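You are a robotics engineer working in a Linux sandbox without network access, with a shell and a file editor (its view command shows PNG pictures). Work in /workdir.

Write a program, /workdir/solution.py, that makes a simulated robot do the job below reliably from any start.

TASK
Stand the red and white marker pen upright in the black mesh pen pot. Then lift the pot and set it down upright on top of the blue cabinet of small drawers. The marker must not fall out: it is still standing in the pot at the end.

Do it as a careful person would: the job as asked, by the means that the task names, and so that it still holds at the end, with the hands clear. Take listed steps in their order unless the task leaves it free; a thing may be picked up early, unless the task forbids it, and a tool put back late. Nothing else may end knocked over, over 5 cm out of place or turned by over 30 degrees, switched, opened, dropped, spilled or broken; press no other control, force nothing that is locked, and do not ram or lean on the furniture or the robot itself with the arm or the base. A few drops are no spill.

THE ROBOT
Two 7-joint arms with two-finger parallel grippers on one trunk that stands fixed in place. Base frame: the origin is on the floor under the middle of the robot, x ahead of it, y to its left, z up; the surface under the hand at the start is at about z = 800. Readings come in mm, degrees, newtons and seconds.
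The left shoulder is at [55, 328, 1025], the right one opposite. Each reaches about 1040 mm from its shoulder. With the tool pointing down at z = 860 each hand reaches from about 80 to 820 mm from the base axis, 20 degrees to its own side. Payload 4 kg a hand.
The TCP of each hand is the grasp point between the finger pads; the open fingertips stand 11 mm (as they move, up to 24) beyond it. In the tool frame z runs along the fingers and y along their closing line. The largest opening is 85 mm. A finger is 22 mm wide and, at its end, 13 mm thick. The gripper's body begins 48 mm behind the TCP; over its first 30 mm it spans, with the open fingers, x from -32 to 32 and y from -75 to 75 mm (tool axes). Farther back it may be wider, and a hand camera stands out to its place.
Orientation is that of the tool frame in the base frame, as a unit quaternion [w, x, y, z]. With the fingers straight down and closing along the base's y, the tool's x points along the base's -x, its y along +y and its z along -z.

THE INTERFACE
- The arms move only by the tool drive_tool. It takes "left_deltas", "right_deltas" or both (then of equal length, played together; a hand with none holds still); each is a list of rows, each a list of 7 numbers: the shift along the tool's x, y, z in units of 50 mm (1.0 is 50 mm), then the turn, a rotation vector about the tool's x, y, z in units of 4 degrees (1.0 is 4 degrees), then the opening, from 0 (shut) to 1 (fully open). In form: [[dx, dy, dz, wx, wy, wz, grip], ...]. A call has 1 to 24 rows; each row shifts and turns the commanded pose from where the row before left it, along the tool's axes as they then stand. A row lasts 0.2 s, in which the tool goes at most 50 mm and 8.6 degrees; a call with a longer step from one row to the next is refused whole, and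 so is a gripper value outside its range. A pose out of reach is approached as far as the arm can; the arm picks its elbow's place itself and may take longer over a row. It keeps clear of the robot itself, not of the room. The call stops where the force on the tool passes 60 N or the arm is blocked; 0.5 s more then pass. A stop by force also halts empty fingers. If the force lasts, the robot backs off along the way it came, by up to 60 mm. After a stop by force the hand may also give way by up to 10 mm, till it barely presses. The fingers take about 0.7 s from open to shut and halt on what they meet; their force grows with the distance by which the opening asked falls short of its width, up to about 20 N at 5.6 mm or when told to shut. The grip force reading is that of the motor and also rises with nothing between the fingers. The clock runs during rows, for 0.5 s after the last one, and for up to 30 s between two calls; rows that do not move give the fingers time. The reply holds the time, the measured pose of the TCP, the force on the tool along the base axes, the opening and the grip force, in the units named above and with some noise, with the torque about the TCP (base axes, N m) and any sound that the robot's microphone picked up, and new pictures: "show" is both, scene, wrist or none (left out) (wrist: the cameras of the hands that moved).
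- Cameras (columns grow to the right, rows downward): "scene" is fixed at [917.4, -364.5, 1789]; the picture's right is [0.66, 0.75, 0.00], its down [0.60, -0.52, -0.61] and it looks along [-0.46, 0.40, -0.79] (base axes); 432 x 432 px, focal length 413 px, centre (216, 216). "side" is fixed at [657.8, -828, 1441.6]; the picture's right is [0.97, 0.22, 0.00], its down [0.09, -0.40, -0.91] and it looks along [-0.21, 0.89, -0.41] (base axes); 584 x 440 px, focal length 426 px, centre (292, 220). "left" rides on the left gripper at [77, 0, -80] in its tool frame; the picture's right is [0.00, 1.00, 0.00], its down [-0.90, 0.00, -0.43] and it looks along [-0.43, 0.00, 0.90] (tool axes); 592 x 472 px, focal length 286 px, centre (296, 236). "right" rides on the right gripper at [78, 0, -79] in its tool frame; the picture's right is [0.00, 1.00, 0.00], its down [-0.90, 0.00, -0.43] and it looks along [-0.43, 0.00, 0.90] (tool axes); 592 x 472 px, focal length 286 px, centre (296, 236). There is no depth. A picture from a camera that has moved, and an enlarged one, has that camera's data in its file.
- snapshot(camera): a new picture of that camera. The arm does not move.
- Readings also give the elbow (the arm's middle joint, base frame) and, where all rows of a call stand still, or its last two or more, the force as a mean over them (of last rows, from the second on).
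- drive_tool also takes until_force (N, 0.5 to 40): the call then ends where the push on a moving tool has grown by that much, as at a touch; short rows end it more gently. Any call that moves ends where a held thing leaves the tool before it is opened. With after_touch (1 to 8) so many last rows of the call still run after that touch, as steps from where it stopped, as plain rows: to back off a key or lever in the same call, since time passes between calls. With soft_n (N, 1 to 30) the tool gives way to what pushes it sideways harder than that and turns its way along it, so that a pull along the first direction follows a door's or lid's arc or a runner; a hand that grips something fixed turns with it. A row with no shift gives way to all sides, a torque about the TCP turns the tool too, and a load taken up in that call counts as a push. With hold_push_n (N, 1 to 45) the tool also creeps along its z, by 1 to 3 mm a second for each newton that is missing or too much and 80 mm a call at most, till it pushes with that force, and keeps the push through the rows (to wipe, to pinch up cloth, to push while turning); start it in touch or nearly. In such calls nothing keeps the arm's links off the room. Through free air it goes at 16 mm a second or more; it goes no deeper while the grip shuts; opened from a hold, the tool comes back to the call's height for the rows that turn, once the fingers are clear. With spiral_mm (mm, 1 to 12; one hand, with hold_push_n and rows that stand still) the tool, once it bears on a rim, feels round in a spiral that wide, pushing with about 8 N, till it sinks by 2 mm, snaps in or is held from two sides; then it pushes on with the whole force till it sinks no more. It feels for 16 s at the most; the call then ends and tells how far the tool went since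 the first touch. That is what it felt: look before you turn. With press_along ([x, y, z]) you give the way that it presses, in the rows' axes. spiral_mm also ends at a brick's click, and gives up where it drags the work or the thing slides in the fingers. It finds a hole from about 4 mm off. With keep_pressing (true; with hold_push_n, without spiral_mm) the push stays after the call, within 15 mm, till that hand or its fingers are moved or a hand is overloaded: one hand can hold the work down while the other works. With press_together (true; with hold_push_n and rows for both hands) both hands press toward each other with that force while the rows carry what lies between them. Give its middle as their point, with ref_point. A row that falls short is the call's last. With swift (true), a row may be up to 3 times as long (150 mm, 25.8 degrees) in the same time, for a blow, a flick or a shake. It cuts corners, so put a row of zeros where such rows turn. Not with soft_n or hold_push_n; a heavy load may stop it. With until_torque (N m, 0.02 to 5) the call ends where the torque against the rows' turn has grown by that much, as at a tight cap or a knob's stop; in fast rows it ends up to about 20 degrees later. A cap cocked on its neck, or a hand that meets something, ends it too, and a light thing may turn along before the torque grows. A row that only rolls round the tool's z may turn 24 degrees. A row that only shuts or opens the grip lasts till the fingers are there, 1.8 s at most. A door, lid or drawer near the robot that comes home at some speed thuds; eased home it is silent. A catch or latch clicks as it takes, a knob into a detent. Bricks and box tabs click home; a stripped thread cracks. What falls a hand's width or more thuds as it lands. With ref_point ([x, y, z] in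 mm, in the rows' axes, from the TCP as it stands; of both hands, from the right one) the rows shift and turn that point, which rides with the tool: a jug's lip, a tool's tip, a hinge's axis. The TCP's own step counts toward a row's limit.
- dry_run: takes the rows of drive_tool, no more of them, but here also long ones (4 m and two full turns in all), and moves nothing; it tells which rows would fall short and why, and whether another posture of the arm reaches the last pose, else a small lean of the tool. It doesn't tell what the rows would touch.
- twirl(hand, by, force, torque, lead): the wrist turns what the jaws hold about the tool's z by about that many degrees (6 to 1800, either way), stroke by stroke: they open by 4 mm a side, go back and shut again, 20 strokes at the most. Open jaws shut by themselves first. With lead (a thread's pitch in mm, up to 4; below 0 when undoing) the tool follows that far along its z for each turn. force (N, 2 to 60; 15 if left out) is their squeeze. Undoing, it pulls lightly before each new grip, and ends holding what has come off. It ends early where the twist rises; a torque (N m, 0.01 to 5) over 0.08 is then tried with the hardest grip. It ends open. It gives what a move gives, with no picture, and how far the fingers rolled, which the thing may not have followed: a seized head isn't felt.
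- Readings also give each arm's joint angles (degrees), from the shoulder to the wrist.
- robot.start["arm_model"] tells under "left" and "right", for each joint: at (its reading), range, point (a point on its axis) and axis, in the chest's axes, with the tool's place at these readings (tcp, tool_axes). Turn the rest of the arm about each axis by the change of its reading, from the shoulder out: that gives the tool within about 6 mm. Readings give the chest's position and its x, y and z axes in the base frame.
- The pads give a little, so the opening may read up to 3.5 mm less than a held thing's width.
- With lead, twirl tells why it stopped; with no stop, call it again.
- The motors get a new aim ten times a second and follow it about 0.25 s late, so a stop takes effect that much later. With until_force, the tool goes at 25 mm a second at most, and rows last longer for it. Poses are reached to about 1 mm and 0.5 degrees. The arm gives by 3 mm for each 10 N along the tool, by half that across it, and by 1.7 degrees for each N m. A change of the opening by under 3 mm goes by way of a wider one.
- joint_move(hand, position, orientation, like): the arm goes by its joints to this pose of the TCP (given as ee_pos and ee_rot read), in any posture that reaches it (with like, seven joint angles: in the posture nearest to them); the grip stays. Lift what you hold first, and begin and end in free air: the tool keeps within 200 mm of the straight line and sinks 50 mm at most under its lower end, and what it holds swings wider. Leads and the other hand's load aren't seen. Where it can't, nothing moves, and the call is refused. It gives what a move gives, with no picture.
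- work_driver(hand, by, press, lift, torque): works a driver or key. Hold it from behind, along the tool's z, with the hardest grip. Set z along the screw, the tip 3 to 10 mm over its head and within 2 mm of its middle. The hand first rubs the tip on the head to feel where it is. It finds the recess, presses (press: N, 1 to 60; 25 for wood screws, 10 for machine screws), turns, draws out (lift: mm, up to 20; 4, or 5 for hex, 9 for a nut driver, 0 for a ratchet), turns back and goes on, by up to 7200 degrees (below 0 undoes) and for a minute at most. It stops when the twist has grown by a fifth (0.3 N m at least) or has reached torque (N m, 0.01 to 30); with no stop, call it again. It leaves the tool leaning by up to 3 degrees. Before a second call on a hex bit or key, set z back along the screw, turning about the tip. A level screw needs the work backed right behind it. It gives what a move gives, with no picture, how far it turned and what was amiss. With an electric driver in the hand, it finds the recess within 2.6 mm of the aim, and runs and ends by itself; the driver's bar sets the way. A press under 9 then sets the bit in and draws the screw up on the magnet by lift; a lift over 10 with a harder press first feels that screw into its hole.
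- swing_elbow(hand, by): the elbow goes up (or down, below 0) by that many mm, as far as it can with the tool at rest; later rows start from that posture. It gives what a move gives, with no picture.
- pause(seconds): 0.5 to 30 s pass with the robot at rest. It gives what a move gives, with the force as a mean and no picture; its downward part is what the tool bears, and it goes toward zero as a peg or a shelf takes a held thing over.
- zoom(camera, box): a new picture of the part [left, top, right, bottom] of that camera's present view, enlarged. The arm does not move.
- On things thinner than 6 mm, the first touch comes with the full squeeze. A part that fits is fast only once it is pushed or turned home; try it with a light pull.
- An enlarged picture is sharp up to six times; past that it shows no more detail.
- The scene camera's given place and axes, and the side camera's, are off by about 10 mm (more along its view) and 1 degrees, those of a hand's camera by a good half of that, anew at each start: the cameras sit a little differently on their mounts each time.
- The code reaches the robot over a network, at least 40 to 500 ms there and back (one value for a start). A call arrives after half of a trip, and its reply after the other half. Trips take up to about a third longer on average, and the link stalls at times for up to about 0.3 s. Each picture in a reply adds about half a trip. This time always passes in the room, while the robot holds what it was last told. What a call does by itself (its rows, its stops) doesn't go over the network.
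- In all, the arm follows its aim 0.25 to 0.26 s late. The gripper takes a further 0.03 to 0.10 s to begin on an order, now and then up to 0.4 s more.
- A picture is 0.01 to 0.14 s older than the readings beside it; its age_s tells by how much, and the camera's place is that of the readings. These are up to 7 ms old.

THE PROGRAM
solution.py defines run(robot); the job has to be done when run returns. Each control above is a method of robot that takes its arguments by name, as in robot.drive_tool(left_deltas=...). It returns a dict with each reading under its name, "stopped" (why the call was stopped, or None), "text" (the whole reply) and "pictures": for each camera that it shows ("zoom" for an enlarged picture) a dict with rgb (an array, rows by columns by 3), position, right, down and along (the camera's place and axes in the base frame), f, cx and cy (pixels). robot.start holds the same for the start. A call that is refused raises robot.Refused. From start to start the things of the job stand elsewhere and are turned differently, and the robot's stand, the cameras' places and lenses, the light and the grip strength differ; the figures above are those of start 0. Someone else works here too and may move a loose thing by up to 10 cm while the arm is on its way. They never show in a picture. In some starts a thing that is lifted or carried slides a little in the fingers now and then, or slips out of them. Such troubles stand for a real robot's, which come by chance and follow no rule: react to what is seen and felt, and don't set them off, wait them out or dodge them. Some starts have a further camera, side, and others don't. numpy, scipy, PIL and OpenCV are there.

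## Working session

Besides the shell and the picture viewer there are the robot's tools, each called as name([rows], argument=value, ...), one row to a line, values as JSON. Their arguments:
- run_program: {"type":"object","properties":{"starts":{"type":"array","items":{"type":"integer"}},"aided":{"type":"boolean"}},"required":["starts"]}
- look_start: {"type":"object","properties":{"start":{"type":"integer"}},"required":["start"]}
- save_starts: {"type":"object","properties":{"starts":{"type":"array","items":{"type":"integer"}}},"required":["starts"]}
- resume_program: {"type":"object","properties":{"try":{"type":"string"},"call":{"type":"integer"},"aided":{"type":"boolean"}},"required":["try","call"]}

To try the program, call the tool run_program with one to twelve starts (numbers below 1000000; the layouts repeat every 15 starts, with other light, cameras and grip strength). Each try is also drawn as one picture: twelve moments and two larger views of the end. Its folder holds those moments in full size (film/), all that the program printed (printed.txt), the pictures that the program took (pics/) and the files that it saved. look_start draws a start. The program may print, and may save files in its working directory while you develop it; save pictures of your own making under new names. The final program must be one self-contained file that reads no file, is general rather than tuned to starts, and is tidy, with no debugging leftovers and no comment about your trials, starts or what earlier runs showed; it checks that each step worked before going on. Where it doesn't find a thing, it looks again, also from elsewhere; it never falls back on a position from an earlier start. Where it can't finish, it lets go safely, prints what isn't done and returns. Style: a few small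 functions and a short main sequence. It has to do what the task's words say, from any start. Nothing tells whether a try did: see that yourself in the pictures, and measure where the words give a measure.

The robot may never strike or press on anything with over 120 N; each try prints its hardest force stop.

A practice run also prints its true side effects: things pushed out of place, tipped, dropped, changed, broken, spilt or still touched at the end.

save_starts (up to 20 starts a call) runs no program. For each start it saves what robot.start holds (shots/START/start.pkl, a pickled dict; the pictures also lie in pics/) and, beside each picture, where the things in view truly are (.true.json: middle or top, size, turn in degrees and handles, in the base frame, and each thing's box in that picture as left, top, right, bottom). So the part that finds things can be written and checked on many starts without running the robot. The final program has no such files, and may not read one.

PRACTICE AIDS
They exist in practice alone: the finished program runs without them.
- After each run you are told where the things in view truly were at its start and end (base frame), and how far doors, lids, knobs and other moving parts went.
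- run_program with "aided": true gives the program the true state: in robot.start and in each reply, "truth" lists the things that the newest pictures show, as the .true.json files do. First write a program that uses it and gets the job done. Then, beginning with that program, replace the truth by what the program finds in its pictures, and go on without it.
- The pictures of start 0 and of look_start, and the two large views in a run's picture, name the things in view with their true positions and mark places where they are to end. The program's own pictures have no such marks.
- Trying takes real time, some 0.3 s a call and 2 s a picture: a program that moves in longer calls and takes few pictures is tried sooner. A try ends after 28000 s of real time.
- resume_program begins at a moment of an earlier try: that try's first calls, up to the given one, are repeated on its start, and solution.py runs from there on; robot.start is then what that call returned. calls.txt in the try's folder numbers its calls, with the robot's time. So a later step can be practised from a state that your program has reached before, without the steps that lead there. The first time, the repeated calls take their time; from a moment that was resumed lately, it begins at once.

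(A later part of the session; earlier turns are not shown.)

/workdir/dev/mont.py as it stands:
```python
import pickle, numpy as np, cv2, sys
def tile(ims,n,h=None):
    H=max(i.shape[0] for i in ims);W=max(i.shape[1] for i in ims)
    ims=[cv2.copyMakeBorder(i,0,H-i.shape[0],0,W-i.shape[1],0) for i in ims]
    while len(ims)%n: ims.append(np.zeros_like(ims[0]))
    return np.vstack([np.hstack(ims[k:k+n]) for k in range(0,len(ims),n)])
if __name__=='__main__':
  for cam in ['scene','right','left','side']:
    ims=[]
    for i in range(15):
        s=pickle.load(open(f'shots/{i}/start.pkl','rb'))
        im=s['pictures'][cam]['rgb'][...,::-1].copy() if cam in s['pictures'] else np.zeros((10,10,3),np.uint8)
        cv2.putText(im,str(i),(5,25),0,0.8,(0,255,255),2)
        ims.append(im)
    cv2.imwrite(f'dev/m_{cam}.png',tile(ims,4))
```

run_program(starts=[0,3,4,5,6,7,8,13], aided=true)

```text
start 0: the program ran to its end; ended at 135 s after 63 calls; force stops 0; side effects: none; picture: runs/007_start0/film.png
truly, at the start (base frame, mm): marker pen middle [353.0, -218.0, 809.0], turned 159.0 degrees; pen pot middle [617.0, 53.0, 849.0], turned -99.0 degrees; small parts cabinet top top [783.0, 76.0, 1100.0], turned -45.0 degrees; top left small parts cabinet drawer middle [677.0, 176.0, 1048.0], slid to 0.0 (shut 0.0, open 125.0); second left small parts cabinet drawer middle [677.0, 176.0, 975.0], slid to 0.0 (shut 0.0, open 125.0); third left small parts cabinet drawer middle [677.0, 176.0, 902.0], slid to 0.0 (shut 0.0, open 125.0); nail brush middle [654.0, -374.0, 817.0], turned -25.0 degrees; top second small parts cabinet drawer middle [746.0, 107.0, 1048.0], slid to 0.0 (shut 0.0, open 125.0)
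truly, at the end (base frame, mm): marker pen middle [787.0, 87.0, 1170.0], turned 57.0 degrees; pen pot middle [779.0, 74.0, 1149.0], turned -90.0 degrees; small parts cabinet top top [783.0, 76.0, 1100.0], turned -45.0 degrees; coin cell middle [663.0, 178.0, 1032.0], turned 95.0 degrees; top left small parts cabinet drawer middle [677.0, 176.0, 1048.0], slid to 0.0 (shut 0.0, open 125.0); coin cell middle [658.0, 140.0, 1032.0], turned 45.0 degrees; second left small parts cabinet drawer middle [677.0, 176.0, 975.0], slid to 0.0 (shut 0.0, open 125.0); coin cell middle [731.0, 110.0, 1032.0], turned -165.0 degrees; top second small parts cabinet drawer middle [746.0, 107.0, 1048.0], slid to 0.0 (shut 0.0, open 125.0); third left small parts cabinet drawer middle [677.0, 176.0, 902.0], slid to 0.0 (shut 0.0, open 125.0); coin cell middle [727.0, 71.0, 1032.0], turned 145.0 degrees; second second small parts cabinet drawer middle [746.0, 107.0, 975.0], slid to 0.0 (shut 0.0, open 125.0)
truly, parts that move: top left small parts cabinet drawer slides from 0 (shut) to 125 (open) mm: 0 at the start, 0 to 0 on the way, 0 at the end; second left small parts cabinet drawer slides from 0 (shut) to 125 (open) mm: 0 at the start, 0 to 0 on the way, 0 at the end; third left small parts cabinet drawer slides from 0 (shut) to 125 (open) mm: 0 at the start, 0 to 0 on the way, 0 at the end; top second small parts cabinet drawer slides from 0 (shut) to 125 (open) mm: 0 at the start, 0 to 0 on the way, 0 at the end; second second small parts cabinet drawer slides from 0 (shut) to 125 (open) mm: 0 at the start, 0 to 0 on the way, 0 at the end; third second small parts cabinet drawer slides from 0 (shut) to 125 (open) mm: 0 at the start, 0 to 0 on the way, 0 at the end; bottom left small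 parts cabinet drawer slides from 0 (shut) to 125 (open) mm: 0 at the start, 0 to 0 on the way, 0 at the end; top third small parts cabinet drawer slides from 0 (shut) to 125 (open) mm: 0 at the start, 0 to 0 on the way, 0 at the end
PLAN pen left -15 0 0 [ 73.  34.   0.  84.  15.  55. 120.]
PLAN ins (45, 12) [  65.   46.   26.   65.   45.   78. -103.]
PLAN pot right (60, 78, 25, 0) [  4.  49.   0. 125.  57. -75.  -5.]

start 3: the program ran to its end; ended at 128 s after 57 calls; force stops 0; side effects: none; picture: runs/007_start3/film.png
truly, at the start (base frame, mm): marker pen middle [636.0, -240.0, 809.0], turned 142.0 degrees; pen pot middle [669.0, -71.0, 849.0], turned 12.0 degrees; small parts cabinet top top [819.0, 324.0, 1100.0], turned -45.0 degrees; top left small parts cabinet drawer middle [712.0, 423.0, 1048.0], slid to 0.0 (shut 0.0, open 125.0); second left small parts cabinet drawer middle [712.0, 423.0, 975.0], slid to 0.0 (shut 0.0, open 125.0); top second small parts cabinet drawer middle [781.0, 355.0, 1048.0], slid to 0.0 (shut 0.0, open 125.0); third left small parts cabinet drawer middle [712.0, 423.0, 902.0], slid to 0.0 (shut 0.0, open 125.0); nail brush middle [750.0, -187.0, 817.0], turned -25.0 degrees; second second small parts cabinet drawer middle [781.0, 355.0, 975.0], slid to 0.0 (shut 0.0, open 125.0)
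truly, at the end (base frame, mm): marker pen middle [818.0, 336.0, 1170.0], turned 89.0 degrees; pen pot middle [816.0, 320.0, 1149.0], turned 12.0 degrees; small parts cabinet top top [819.0, 324.0, 1100.0], turned -45.0 degrees; top left small parts cabinet drawer middle [712.0, 423.0, 1048.0], slid to 0.0 (shut 0.0, open 125.0); second left small parts cabinet drawer middle [712.0, 423.0, 975.0], slid to 0.0 (shut 0.0, open 125.0); top second small parts cabinet drawer middle [781.0, 355.0, 1048.0], slid to 0.0 (shut 0.0, open 125.0); second second small parts cabinet drawer middle [781.0, 355.0, 975.0], slid to 0.0 (shut 0.0, open 125.0); third left small parts cabinet drawer middle [712.0, 423.0, 902.0], slid to 0.0 (shut 0.0, open 125.0)
truly, parts that move: top left small parts cabinet drawer slides from 0 (shut) to 125 (open) mm: 0 at the start, 0 to 0 on the way, 0 at the end; second left small parts cabinet drawer slides from 0 (shut) to 125 (open) mm: 0 at the start, 0 to 0 on the way, 0 at the end; top second small parts cabinet drawer slides from 0 (shut) to 125 (open) mm: 0 at the start, 0 to 0 on the way, 0 at the end; third left small parts cabinet drawer slides from 0 (shut) to 125 (open) mm: 0 at the start, 0 to 0 on the way, 0 at the end; second second small parts cabinet drawer slides from 0 (shut) to 125 (open) mm: 0 at the start, 0 to 0 on the way, 0 at the end; bottom left small parts cabinet drawer slides from 0 (shut) to 125 (open) mm: 0 at the start, 0 to 0 on the way, 0 at the end; third second small parts cabinet drawer slides from 0 (shut) to 125 (open) mm: 0 at the start, 0 to 0 on the way, 0 at the end; top third small parts cabinet drawer slides from 0 (shut) to 125 (open) mm: 0 at the start, 0 to 0 on the way, 0 at the end
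PLAN pen right -15 0 0 [ 22.  31.   0.  89.  16.  54. 111.]
PLAN ins (90, 12) [-13.  50. -25.  59. -46.  74. 100.]
PLAN pot left (-15, 78, -60, 0) [ 54.  50.   0. 123. -41. -72.   5.]

start 4: the program ran to its end; ended at 133 s after 61 calls; force stops 0; side effects: none; picture: runs/007_start4/film.png
truly, at the start (base frame, mm): marker pen middle [549.0, -90.0, 809.0], turned 164.0 degrees; pen pot middle [543.0, 204.0, 849.0], turned -36.0 degrees; small parts cabinet top top [819.0, 324.0, 1100.0], turned -45.0 degrees; nail brush middle [720.0, -157.0, 817.0], turned -25.0 degrees; coin cell middle [694.0, 387.0, 1032.0], turned 45.0 degrees
truly, at the end (base frame, mm): marker pen middle [829.0, 329.0, 1170.0], turned 35.0 degrees; pen pot middle [816.0, 319.0, 1149.0], turned -52.0 degrees; small parts cabinet top top [819.0, 324.0, 1100.0], turned -45.0 degrees; top left small parts cabinet drawer middle [712.0, 423.0, 1048.0], slid to 0.0 (shut 0.0, open 125.0); second left small parts cabinet drawer middle [712.0, 423.0, 975.0], slid to 0.0 (shut 0.0, open 125.0); top second small parts cabinet drawer middle [781.0, 355.0, 1048.0], slid to 0.0 (shut 0.0, open 125.0); second second small parts cabinet drawer middle [781.0, 355.0, 975.0], slid to 0.0 (shut 0.0, open 125.0); third left small parts cabinet drawer middle [712.0, 423.0, 902.0], slid to 0.0 (shut 0.0, open 125.0)
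truly, parts that move: top left small parts cabinet drawer slides from 0 (shut) to 125 (open) mm: 0 at the start, 0 to 0 on the way, 0 at the end; second left small parts cabinet drawer slides from 0 (shut) to 125 (open) mm: 0 at the start, 0 to 0 on the way, 0 at the end; top second small parts cabinet drawer slides from 0 (shut) to 125 (open) mm: 0 at the start, 0 to 0 on the way, 0 at the end; second second small parts cabinet drawer slides from 0 (shut) to 125 (open) mm: 0 at the start, 0 to 0 on the way, 0 at the end; third left small parts cabinet drawer slides from 0 (shut) to 125 (open) mm: 0 at the start, 0 to 0 on the way, 0 at the end; third second small parts cabinet drawer slides from 0 (shut) to 125 (open) mm: 0 at the start, 0 to 0 on the way, 0 at the end; second third small parts cabinet drawer slides from 0 (shut) to 125 (open) mm: 0 at the start, 0 to 0 on the way, 0 at the end; bottom second small parts cabinet drawer slides from 0 (shut) to 125 (open) mm: 0 at the start, 0 to 0 on the way, 0 at the end
PLAN pen right -15 0 0 [ 40.  25.   0.  98.  16.  49. 114.]
PLAN ins (45, 12) [ 48.  27.  -2.  99. -27. -10.  26.]
PLAN pot left (60, 78, 0, 0) [  73.   62.   23.   83.   46.   86. -138.]

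start 5: the program ran to its end; ended at 135 s after 59 calls; force stops 0; side effects: none; picture: runs/007_start5/film.png
truly, at the start (base frame, mm): marker pen middle [757.0, -165.0, 809.0], turned 37.0 degrees; pen pot middle [650.0, -62.0, 849.0], turned -37.0 degrees; small parts cabinet top top [854.0, 147.0, 1100.0], turned -45.0 degrees; top left small parts cabinet drawer middle [748.0, 246.0, 1048.0], slid to 0.0 (shut 0.0, open 125.0); second left small parts cabinet drawer middle [748.0, 246.0, 975.0], slid to 0.0 (shut 0.0, open 125.0); third left small parts cabinet drawer middle [748.0, 246.0, 902.0], slid to 0.0 (shut 0.0, open 125.0)
truly, at the end (base frame, mm): marker pen middle [853.0, 162.0, 1170.0], turned 90.0 degrees; pen pot middle [850.0, 144.0, 1149.0], turned -34.0 degrees; small parts cabinet top top [854.0, 147.0, 1100.0], turned -45.0 degrees; top left small parts cabinet drawer middle [748.0, 246.0, 1048.0], slid to 0.0 (shut 0.0, open 125.0); second left small parts cabinet drawer middle [748.0, 246.0, 975.0], slid to 0.0 (shut 0.0, open 125.0); top second small parts cabinet drawer middle [816.0, 178.0, 1048.0], slid to 0.0 (shut 0.0, open 125.0); third left small parts cabinet drawer middle [748.0, 246.0, 902.0], slid to 0.0 (shut 0.0, open 125.0)
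truly, parts that move: top left small parts cabinet drawer slides from 0 (shut) to 125 (open) mm: 0 at the start, 0 to 0 on the way, 0 at the end; second left small parts cabinet drawer slides from 0 (shut) to 125 (open) mm: 0 at the start, 0 to 0 on the way, 0 at the end; third left small parts cabinet drawer slides from 0 (shut) to 125 (open) mm: 0 at the start, 0 to 0 on the way, 0 at the end; top second small parts cabinet drawer slides from 0 (shut) to 125 (open) mm: 0 at the start, 0 to 0 on the way, 0 at the end; top right small parts cabinet drawer slides from 0 (shut) to 125 (open) mm: 0 at the start, 0 to 0 on the way, 0 at the end; third right small parts cabinet drawer slides from 0 (shut) to 125 (open) mm: 0 at the start, 0 to 0 on the way, 0 at the end; second right small parts cabinet drawer slides from 0 (shut) to 125 (open) mm: 0 at the start, 0 to 0 on the way, 0 at the end; bottom right small parts cabinet drawer slides from 0 (shut) to 125 (open) mm: 0 at the start, 0 to 0 on the way, 0 at the end
PLAN pen right 15 0 0 [11. 54. -0. 43. -7. 70. 28.]
PLAN ins (90, 12) [-16.  60. -23.  73. -75.  82. 129.]
PLAN pot left (0, 78, -40, 0) [ 66.  52.   0. 110. -70. -71.  18.]

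start 6: the program ran to its end; ended at 128 s after 61 calls; force stops 0; side effects: none; picture: runs/007_start6/film.png
truly, at the start (base frame, mm): marker pen middle [387.0, -23.0, 809.0], turned -12.0 degrees; pen pot middle [482.0, 208.0, 849.0], turned -158.0 degrees; small parts cabinet top top [783.0, 288.0, 1100.0], turned -45.0 degrees; coin cell middle [658.0, 352.0, 1032.0], turned 45.0 degrees; top left small parts cabinet drawer middle [677.0, 388.0, 1048.0], slid to 0.0 (shut 0.0, open 125.0)
truly, at the end (base frame, mm): marker pen middle [793.0, 295.0, 1170.0], turned 42.0 degrees; pen pot middle [780.0, 286.0, 1149.0], turned -174.0 degrees; small parts cabinet top top [783.0, 288.0, 1100.0], turned -45.0 degrees; top left small parts cabinet drawer middle [677.0, 388.0, 1048.0], slid to 0.0 (shut 0.0, open 125.0); second left small parts cabinet drawer middle [677.0, 388.0, 975.0], slid to 0.0 (shut 0.0, open 125.0); top second small parts cabinet drawer middle [746.0, 319.0, 1048.0], slid to 0.0 (shut 0.0, open 125.0); second second small parts cabinet drawer middle [746.0, 319.0, 975.0], slid to 0.0 (shut 0.0, open 125.0); third left small parts cabinet drawer middle [677.0, 388.0, 902.0], slid to 0.0 (shut 0.0, open 125.0); top third small parts cabinet drawer middle [814.0, 251.0, 1048.0], slid to 0.0 (shut 0.0, open 125.0); third second small parts cabinet drawer middle [746.0, 319.0, 902.0], slid to 0.0 (shut 0.0, open 125.0)
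truly, parts that move: top left small parts cabinet drawer slides from 0 (shut) to 125 (open) mm: 0 at the start, 0 to 0 on the way, 0 at the end; second left small parts cabinet drawer slides from 0 (shut) to 125 (open) mm: 0 at the start, 0 to 0 on the way, 0 at the end; top second small parts cabinet drawer slides from 0 (shut) to 125 (open) mm: 0 at the start, 0 to 0 on the way, 0 at the end; second second small parts cabinet drawer slides from 0 (shut) to 125 (open) mm: 0 at the start, 0 to 0 on the way, 0 at the end; third left small parts cabinet drawer slides from 0 (shut) to 125 (open) mm: 0 at the start, 0 to 0 on the way, 0 at the end; top third small parts cabinet drawer slides from 0 (shut) to 125 (open) mm: 0 at the start, 0 to 0 on the way, 0 at the end; third second small parts cabinet drawer slides from 0 (shut) to 125 (open) mm: 0 at the start, 0 to 0 on the way, 0 at the end; second third small parts cabinet drawer slides from 0 (shut) to 125 (open) mm: 0 at the start, 0 to 0 on the way, 0 at the end
PLAN pen right -15 0 0 [ 30.  39.   0.  74. -10.  79. -39.]
PLAN ins (60, 12) [ 17.  29. -42. 104. -24. -11.  42.]
PLAN pot left (60, 78, 0, 0) [  79.   59.   23.   90.   42.   86. -143.]

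start 7: the program ran to its end; ended at 140 s after 60 calls; force stops 0; side effects: none; picture: runs/007_start7/film.png
truly, at the start (base frame, mm): marker pen middle [701.0, 19.0, 809.0], turned 96.0 degrees; pen pot middle [561.0, 132.0, 849.0], turned 6.0 degrees; small parts cabinet top top [783.0, 288.0, 1100.0], turned -45.0 degrees
truly, at the end (base frame, mm): marker pen middle [788.0, 298.0, 1170.0], turned 61.0 degrees; pen pot middle [782.0, 284.0, 1149.0], turned 6.0 degrees; small parts cabinet top top [783.0, 288.0, 1100.0], turned -45.0 degrees; top left small parts cabinet drawer middle [677.0, 388.0, 1048.0], slid to 0.0 (shut 0.0, open 125.0); second left small parts cabinet drawer middle [677.0, 388.0, 975.0], slid to 0.0 (shut 0.0, open 125.0); top second small parts cabinet drawer middle [746.0, 319.0, 1048.0], slid to 0.0 (shut 0.0, open 125.0); second second small parts cabinet drawer middle [746.0, 319.0, 975.0], slid to 0.0 (shut 0.0, open 125.0); third left small parts cabinet drawer middle [677.0, 388.0, 902.0], slid to 0.0 (shut 0.0, open 125.0); top third small parts cabinet drawer middle [814.0, 251.0, 1048.0], slid to 0.0 (shut 0.0, open 125.0); third second small parts cabinet drawer middle [746.0, 319.0, 902.0], slid to 0.0 (shut 0.0, open 125.0)
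truly, parts that move: top left small parts cabinet drawer slides from 0 (shut) to 125 (open) mm: 0 at the start, 0 to 0 on the way, 0 at the end; top second small parts cabinet drawer slides from 0 (shut) to 125 (open) mm: 0 at the start, 0 to 0 on the way, 0 at the end; second left small parts cabinet drawer slides from 0 (shut) to 125 (open) mm: 0 at the start, 0 to 0 on the way, 0 at the end; second second small parts cabinet drawer slides from 0 (shut) to 125 (open) mm: 0 at the start, 0 to 0 on the way, 0 at the end; third left small parts cabinet drawer slides from 0 (shut) to 125 (open) mm: 0 at the start, 0 to 0 on the way, 0 at the end; top third small parts cabinet drawer slides from 0 (shut) to 125 (open) mm: 0 at the start, 0 to 0 on the way, 0 at the end; third second small parts cabinet drawer slides from 0 (shut) to 125 (open) mm: 0 at the start, 0 to 0 on the way, 0 at the end; top right small parts cabinet drawer slides from 0 (shut) to 125 (open) mm: 0 at the start, 0 to 0 on the way, 0 at the end
PLAN pen left -15 0 0 [  14.   52.   -0.   47.  -14.   76. -107.]
PLAN ins (60, 12) [  65.   43.   28.   72.   43.   86. -111.]
PLAN pot left (45, 78, 0, 0) [  80.   60.   23.   89.   52.   78. -141.]

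start 8: the program ran to its end; ended at 165 s after 80 calls; force stops 0; side effects: none; picture: runs/007_start8/film.png
truly, at the start (base frame, mm): marker pen middle [451.0, -54.0, 809.0], turned 128.0 degrees; pen pot middle [721.0, 66.0, 849.0], turned -169.0 degrees; small parts cabinet top top [819.0, 324.0, 1100.0], turned -45.0 degrees; nail brush middle [776.0, -213.0, 817.0], turned -25.0 degrees
truly, at the end (base frame, mm): marker pen middle [832.0, 323.0, 1170.0], turned 17.0 degrees; pen pot middle [815.0, 320.0, 1149.0], turned -164.0 degrees; small parts cabinet top top [819.0, 324.0, 1100.0], turned -45.0 degrees; top left small parts cabinet drawer middle [712.0, 423.0, 1048.0], slid to 0.0 (shut 0.0, open 125.0); second left small parts cabinet drawer middle [712.0, 423.0, 975.0], slid to 0.0 (shut 0.0, open 125.0); top second small parts cabinet drawer middle [781.0, 355.0, 1048.0], slid to 0.0 (shut 0.0, open 125.0); second second small parts cabinet drawer middle [781.0, 355.0, 975.0], slid to 0.0 (shut 0.0, open 125.0); third left small parts cabinet drawer middle [712.0, 423.0, 902.0], slid to 0.0 (shut 0.0, open 125.0); top third small parts cabinet drawer middle [850.0, 286.0, 1048.0], slid to 0.0 (shut 0.0, open 125.0)
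truly, parts that move: top left small parts cabinet drawer slides from 0 (shut) to 125 (open) mm: 0 at the start, 0 to 0 on the way, 0 at the end; top second small parts cabinet drawer slides from 0 (shut) to 125 (open) mm: 0 at the start, 0 to 0 on the way, 0 at the end; second left small parts cabinet drawer slides from 0 (shut) to 125 (open) mm: 0 at the start, 0 to 0 on the way, 0 at the end; top third small parts cabinet drawer slides from 0 (shut) to 125 (open) mm: 0 at the start, 0 to 0 on the way, 0 at the end; second second small parts cabinet drawer slides from 0 (shut) to 125 (open) mm: 0 at the start, 0 to 0 on the way, 0 at the end; third left small parts cabinet drawer slides from 0 (shut) to 125 (open) mm: 0 at the start, 0 to 0 on the way, 0 at the end; third second small parts cabinet drawer slides from 0 (shut) to 125 (open) mm: 0 at the start, 0 to 0 on the way, 0 at the end; second third small parts cabinet drawer slides from 0 (shut) to 125 (open) mm: 0 at the start, 0 to 0 on the way, 0 at the end
PLAN pen right -15 0 0 [54. 32.  0. 87. 16. 66. 67.]
TROUBLE no pen
PLAN pen right -15 0 0 [43. 34.  0. 83. 16. 66. 76.]
PLAN ins (30, 12) [ 30.  32.  -2.  89. -23.  -5.  23.]
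PLAN pot left (0, 78, -40, 0) [ 47.  49.   0. 123. -48. -73.   6.]

start 13: the program ran to its end; ended at 123 s after 59 calls; force stops 0; side effects: none; picture: runs/007_start13/film.png
truly, at the start (base frame, mm): marker pen middle [741.0, -211.0, 809.0], turned -131.0 degrees; pen pot middle [751.0, 122.0, 849.0], turned 147.0 degrees; small parts cabinet top top [783.0, 288.0, 1100.0], turned -45.0 degrees; coin cell middle [658.0, 352.0, 1032.0], turned 45.0 degrees
truly, at the end (base frame, mm): marker pen middle [789.0, 296.0, 1170.0], turned 47.0 degrees; pen pot middle [779.0, 285.0, 1149.0], turned 148.0 degrees; small parts cabinet top top [783.0, 288.0, 1100.0], turned -45.0 degrees; coin cell middle [658.0, 352.0, 1032.0], turned 45.0 degrees; top left small parts cabinet drawer middle [677.0, 388.0, 1048.0], slid to 0.0 (shut 0.0, open 125.0); coin cell middle [727.0, 284.0, 1032.0], turned 145.0 degrees; second left small parts cabinet drawer middle [677.0, 388.0, 975.0], slid to 0.0 (shut 0.0, open 125.0); top second small parts cabinet drawer middle [746.0, 319.0, 1048.0], slid to 0.0 (shut 0.0, open 125.0); second second small parts cabinet drawer middle [746.0, 319.0, 975.0], slid to 0.0 (shut 0.0, open 125.0); third left small parts cabinet drawer middle [677.0, 388.0, 902.0], slid to 0.0 (shut 0.0, open 125.0); top third small parts cabinet drawer middle [814.0, 251.0, 1048.0], slid to 0.0 (shut 0.0, open 125.0); third second small parts cabinet drawer middle [746.0, 319.0, 902.0], slid to 0.0 (shut 0.0, open 125.0)
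truly, parts that move: top left small parts cabinet drawer slides from 0 (shut) to 125 (open) mm: 0 at the start, 0 to 0 on the way, 0 at the end; top second small parts cabinet drawer slides from 0 (shut) to 125 (open) mm: 0 at the start, 0 to 0 on the way, 0 at the end; second left small parts cabinet drawer slides from 0 (shut) to 125 (open) mm: 0 at the start, 0 to 0 on the way, 0 at the end; second second small parts cabinet drawer slides from 0 (shut) to 125 (open) mm: 0 at the start, 0 to 0 on the way, 0 at the end; third left small parts cabinet drawer slides from 0 (shut) to 125 (open) mm: 0 at the start, 0 to 0 on the way, 0 at the end; top third small parts cabinet drawer slides from 0 (shut) to 125 (open) mm: 0 at the start, 0 to 0 on the way, 0 at the end; third second small parts cabinet drawer slides from 0 (shut) to 125 (open) mm: 0 at the start, 0 to 0 on the way, 0 at the end; kitchen scale tare button slides from 0 (shut) to 2 (open) mm: -0 at the start, -0 to -0 on the way, -0 at the end
PLAN pen right -15 0 0 [  -0.   42.   -0.   68.  -13.   61. -125.]
PLAN ins (45, 12) [ 12.  44. -29.  74.  -3.   6.  25.]
PLAN pot right (45, 78, 0, 0) [ 22.  52.   0. 110.  26. -61.  -8.]
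```

```bash
cd /workdir; python3 dev/events.py 007 | grep -v -- "marker pen.*-> (array(\[[ 0-9.-]*, *8[67].\.\]), [-0-9.]*, [67].)" | sed 's/array//g' | cut -c1-220; grep -h "STOP\|REFUSED" runs/007*/log.txt | cut -c1-130 | awk '{print $2,$4,$8,$9}' | tr '\n' ';'; echo; sed -n 18,30p runs/007_start8/log.txt | cut -c1-330
```

```text
===== runs/007_start0 64
32 drive_tool marker pen (([621.,  56., 872.]), 46.0, 78) -> (([628.,  65., 870.]), 49.0, 68) left inhand [-43.   0.  30.] -> [-39.  -1.  41.] gap 20.0 35.1
===== runs/007_start13 60
30 drive_tool marker pen (([755., 126., 872.]), 45.0, 78) -> (([763., 132., 870.]), 44.0, 70) right inhand [-42.  -0.  30.] -> [-39.   1.  40.] gap 20.2 34.6
===== runs/007_start3 58
28 drive_tool marker pen (([671., -64., 872.]), 92.0, 78) -> (([671., -55., 870.]), 89.0, 70) right inhand [-43.   1.  30.] -> [-41.   1.  39.] gap 20.0 34.9
===== runs/007_start4 62
30 drive_tool marker pen (([547., 208., 872.]), 46.0, 78) -> (([554., 215., 870.]), 45.0, 69) right inhand [-43.   0.  30.] -> [-40.  -0.  40.] gap 19.9 34.7
===== runs/007_start5 60
30 drive_tool marker pen (([651., -55., 876.]), 93.0, 78) -> (([653., -45., 870.]), 88.0, 71) right inhand [-44.   0.   8.] -> [-51.   2.  18.] gap 20.4 34.9
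===== runs/007_start6 62
30 drive_tool marker pen (([485., 213., 872.]), 62.0, 78) -> (([491., 221., 870.]), 58.0, 69) right inhand [-44.   1.  30.] -> [-41.   2.  40.] gap 20.2 34.8
===== runs/007_start7 61
27 drive_tool marker pen (([563., 138., 872.]), 63.0, 78) -> (([569., 146., 870.]), 60.0, 69) left inhand [-43.   1.  29.] -> [-40.   2.  39.] gap 20.3 35.2
46 drive_tool marker pen (([569., 146., 870.]), 60.0, 69) -> (([567., 148., 870.]), 60.0, 69) left inhand [ 0. -2. 19.] -> [ 0. -5. 19.] gap 85.2 79.0
===== runs/007_start8 81
17 drive_tool marker pen (([451., -54., 809.]), 128.0, 0) -> (([ 532., -108.,  809.]), 126.0, 0) right inhand [-44.   0.  80.] -> [-133.   30.   69.] gap 42.2 42.2
51 drive_tool marker pen (([728.,  70., 872.]), 31.0, 78) -> (([736.,  74., 870.]), 29.0, 71) right inhand [-43.   1.  31.] -> [-41.   1.  40.] gap 20.0 34.9
71 drive_tool marker pen (([ 735.,   74., 1216.]), 31.0, 71) -> (([ 833.,  325., 1215.]), 17.0, 72) left inhand [-1. -9. 17.] -> [-0. -2. 20.] gap 78.2 78.2
31 left 923.7] gap=20.0;57 right 1174.2] gap=79.1;29 right 923.1] gap=20.2;53 right 1174.5] gap=78.0;27 right 924.3] gap=20.0;51 left 1174.9] gap=79.5;29 right 924.1] gap=19.9;55 left 1174.7] gap=79.1;29 right 919.7] gap=20.4;53 left 1174.6] gap=78.6;29 right 924.5] gap=20.2;55 left 1174.3] gap=79.2;26 left 923.7] gap=20.3;54 left 1173.4] gap=79.0;50 right 924.7] gap=20.0;74 left 1174.6] gap=78.2;
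# 17 drive_tool right t=41.6 p=[418.3, -11.5, 840.9] gap=42.2 F=[0.1, -0.5, 0.3] q=[50, 38, -1, 95, 19, 52, 65] | pen [532.0, -108.0, 809.0] y126.0 t0 | pot [721.0, 66.0, 849.0] y-169.0 t0
# 18 drive_tool right t=43.5 p=[420.1, -14.5, 827.8] gap=42.2 F=[-0.4, -0.5, 0.4] q=[50, 40, 0, 95, 20, 50, 64] | pen [532.0, -108.0, 809.0] y126.0 t0 | pot [721.0, 66.0, 849.0] y-169.0 t0
# 19 drive_tool right t=45.1 p=[420.1, -14.5, 828.1] gap=0.0 F=[0.4, -0.4, 0.2] q=[50, 40, 0, 95, 20, 50, 64] | pen [532.0, -108.0, 809.0] y126.0 t0 | pot [721.0, 66.0, 849.0] y-169.0 t0
# 20 drive_tool right t=46.0 p=[420.1, -14.5, 828.1] gap=0.0 F=[0.1, 0.4, -0.4] q=[50, 40, 0, 95, 20, 50, 64] | pen [532.0, -108.0, 809.0] y126.0 t0 | pot [721.0, 66.0, 849.0] y-169.0 t0
# 21 drive_tool right t=48.2 p=[403.2, 7.4, 932.7] gap=0.0 F=[-0.6, 0.2, -0.3] q=[52, 32, -3, 87, 18, 66, 66] | pen [532.0, -108.0, 809.0] y126.0 t0 | pot [721.0, 66.0, 849.0] y-169.0 t0
# 22 drive_tool right t=49.1 p=[403.2, 7.3, 932.4] gap=0.0 F=[-0.5, 0.5, -0.2] q=[52, 32, -3, 87, 18, 66, 66] | pen [532.0, -108.0, 809.0] y126.0 t0 | pot [721.0, 66.0, 849.0] y-169.0 t0
TROUBLE no pen
# 23 pause  | pen [532.0, -108.0, 809.0] y126.0 t0 | pot [721.0, 66.0, 849.0] y-169.0 t0
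# 24 drive_tool left t=52.0 p=[429.0, 296.2, 1207.9] gap=85.3 F=[-0.9, 0.2, -0.6] q=[-8, -15, 1, 100, -20, 65, 35] | pen [532.0, -108.0, 809.0] y126.0 t0 | pot [721.0, 66.0, 849.0] y-169.0 t0
# 25 drive_tool left t=52.9 p=[429.0, 296.2, 1207.9] gap=85.3 F=[0.4, -0.8, 0.5] q=[-8, -15, 1, 100, -20, 65, 35] | pen [532.0, -108.0, 809.0] y126.0 t0 | pot [721.0, 66.0, 849.0] y-169.0 t0
# 26 pause  | pen [532.0, -108.0, 809.0] y126.0 t0 | pot [721.0, 66.0, 849.0] y-169.0 t0
# 27 drive_tool right t=56.6 p=[403.2, 7.3, 932.5] gap=85.3 F=[1.4, 0.1, -0.5] q=[52, 32, -3, 87, 18, 66, 66] | pen [532.0, -108.0, 809.0] y126.0 t0 | pot [721.0, 66.0, 849.0] y-169.0 t0
# 28 drive_tool right t=58.5 p=[389.2, 23.6, 1010.2] gap=85.3 F=[0.5, 0.3, 0.9] q=[54, 28, -3, 78, 16, 79, 68] | pen [532.0, -108.0, 809.0] y126.0 t0 | pot [721.0, 66.0, 849.0] y-169.0 t0
```

```bash
cd /workdir; cat > dev/sheet.py <<'E'
import sys,pickle,cv2,numpy as np
sys.path.insert(0,'dev')
from mont import tile
d=sys.argv[1]; calls=pickle.load(open(d+'/calls.pkl','rb'))
lo,hi=(int(sys.argv[2]),int(sys.argv[3])) if len(sys.argv)>2 else (1,999)
sc=float(sys.argv[4]) if len(sys.argv)>4 else 0.66
ims=[]
for i,(n,k,r) in enumerate(calls):
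    if not lo<=i<=hi: continue
    for c,p in r.get('pictures',{}).items():
        im=cv2.resize(p['rgb'][...,::-1],None,fx=sc,fy=sc,interpolation=cv2.INTER_AREA); cv2.putText(im,f'{i} {c}',(4,16),0,0.55,(0,255,255),2); ims.append(im)
cv2.imwrite('dev/v.png',tile(ims,min(len(ims),4 if sc<0.9 else 3)))
E
python3 dev/sheet.py runs/007_start13
```

```text
(no output)
```

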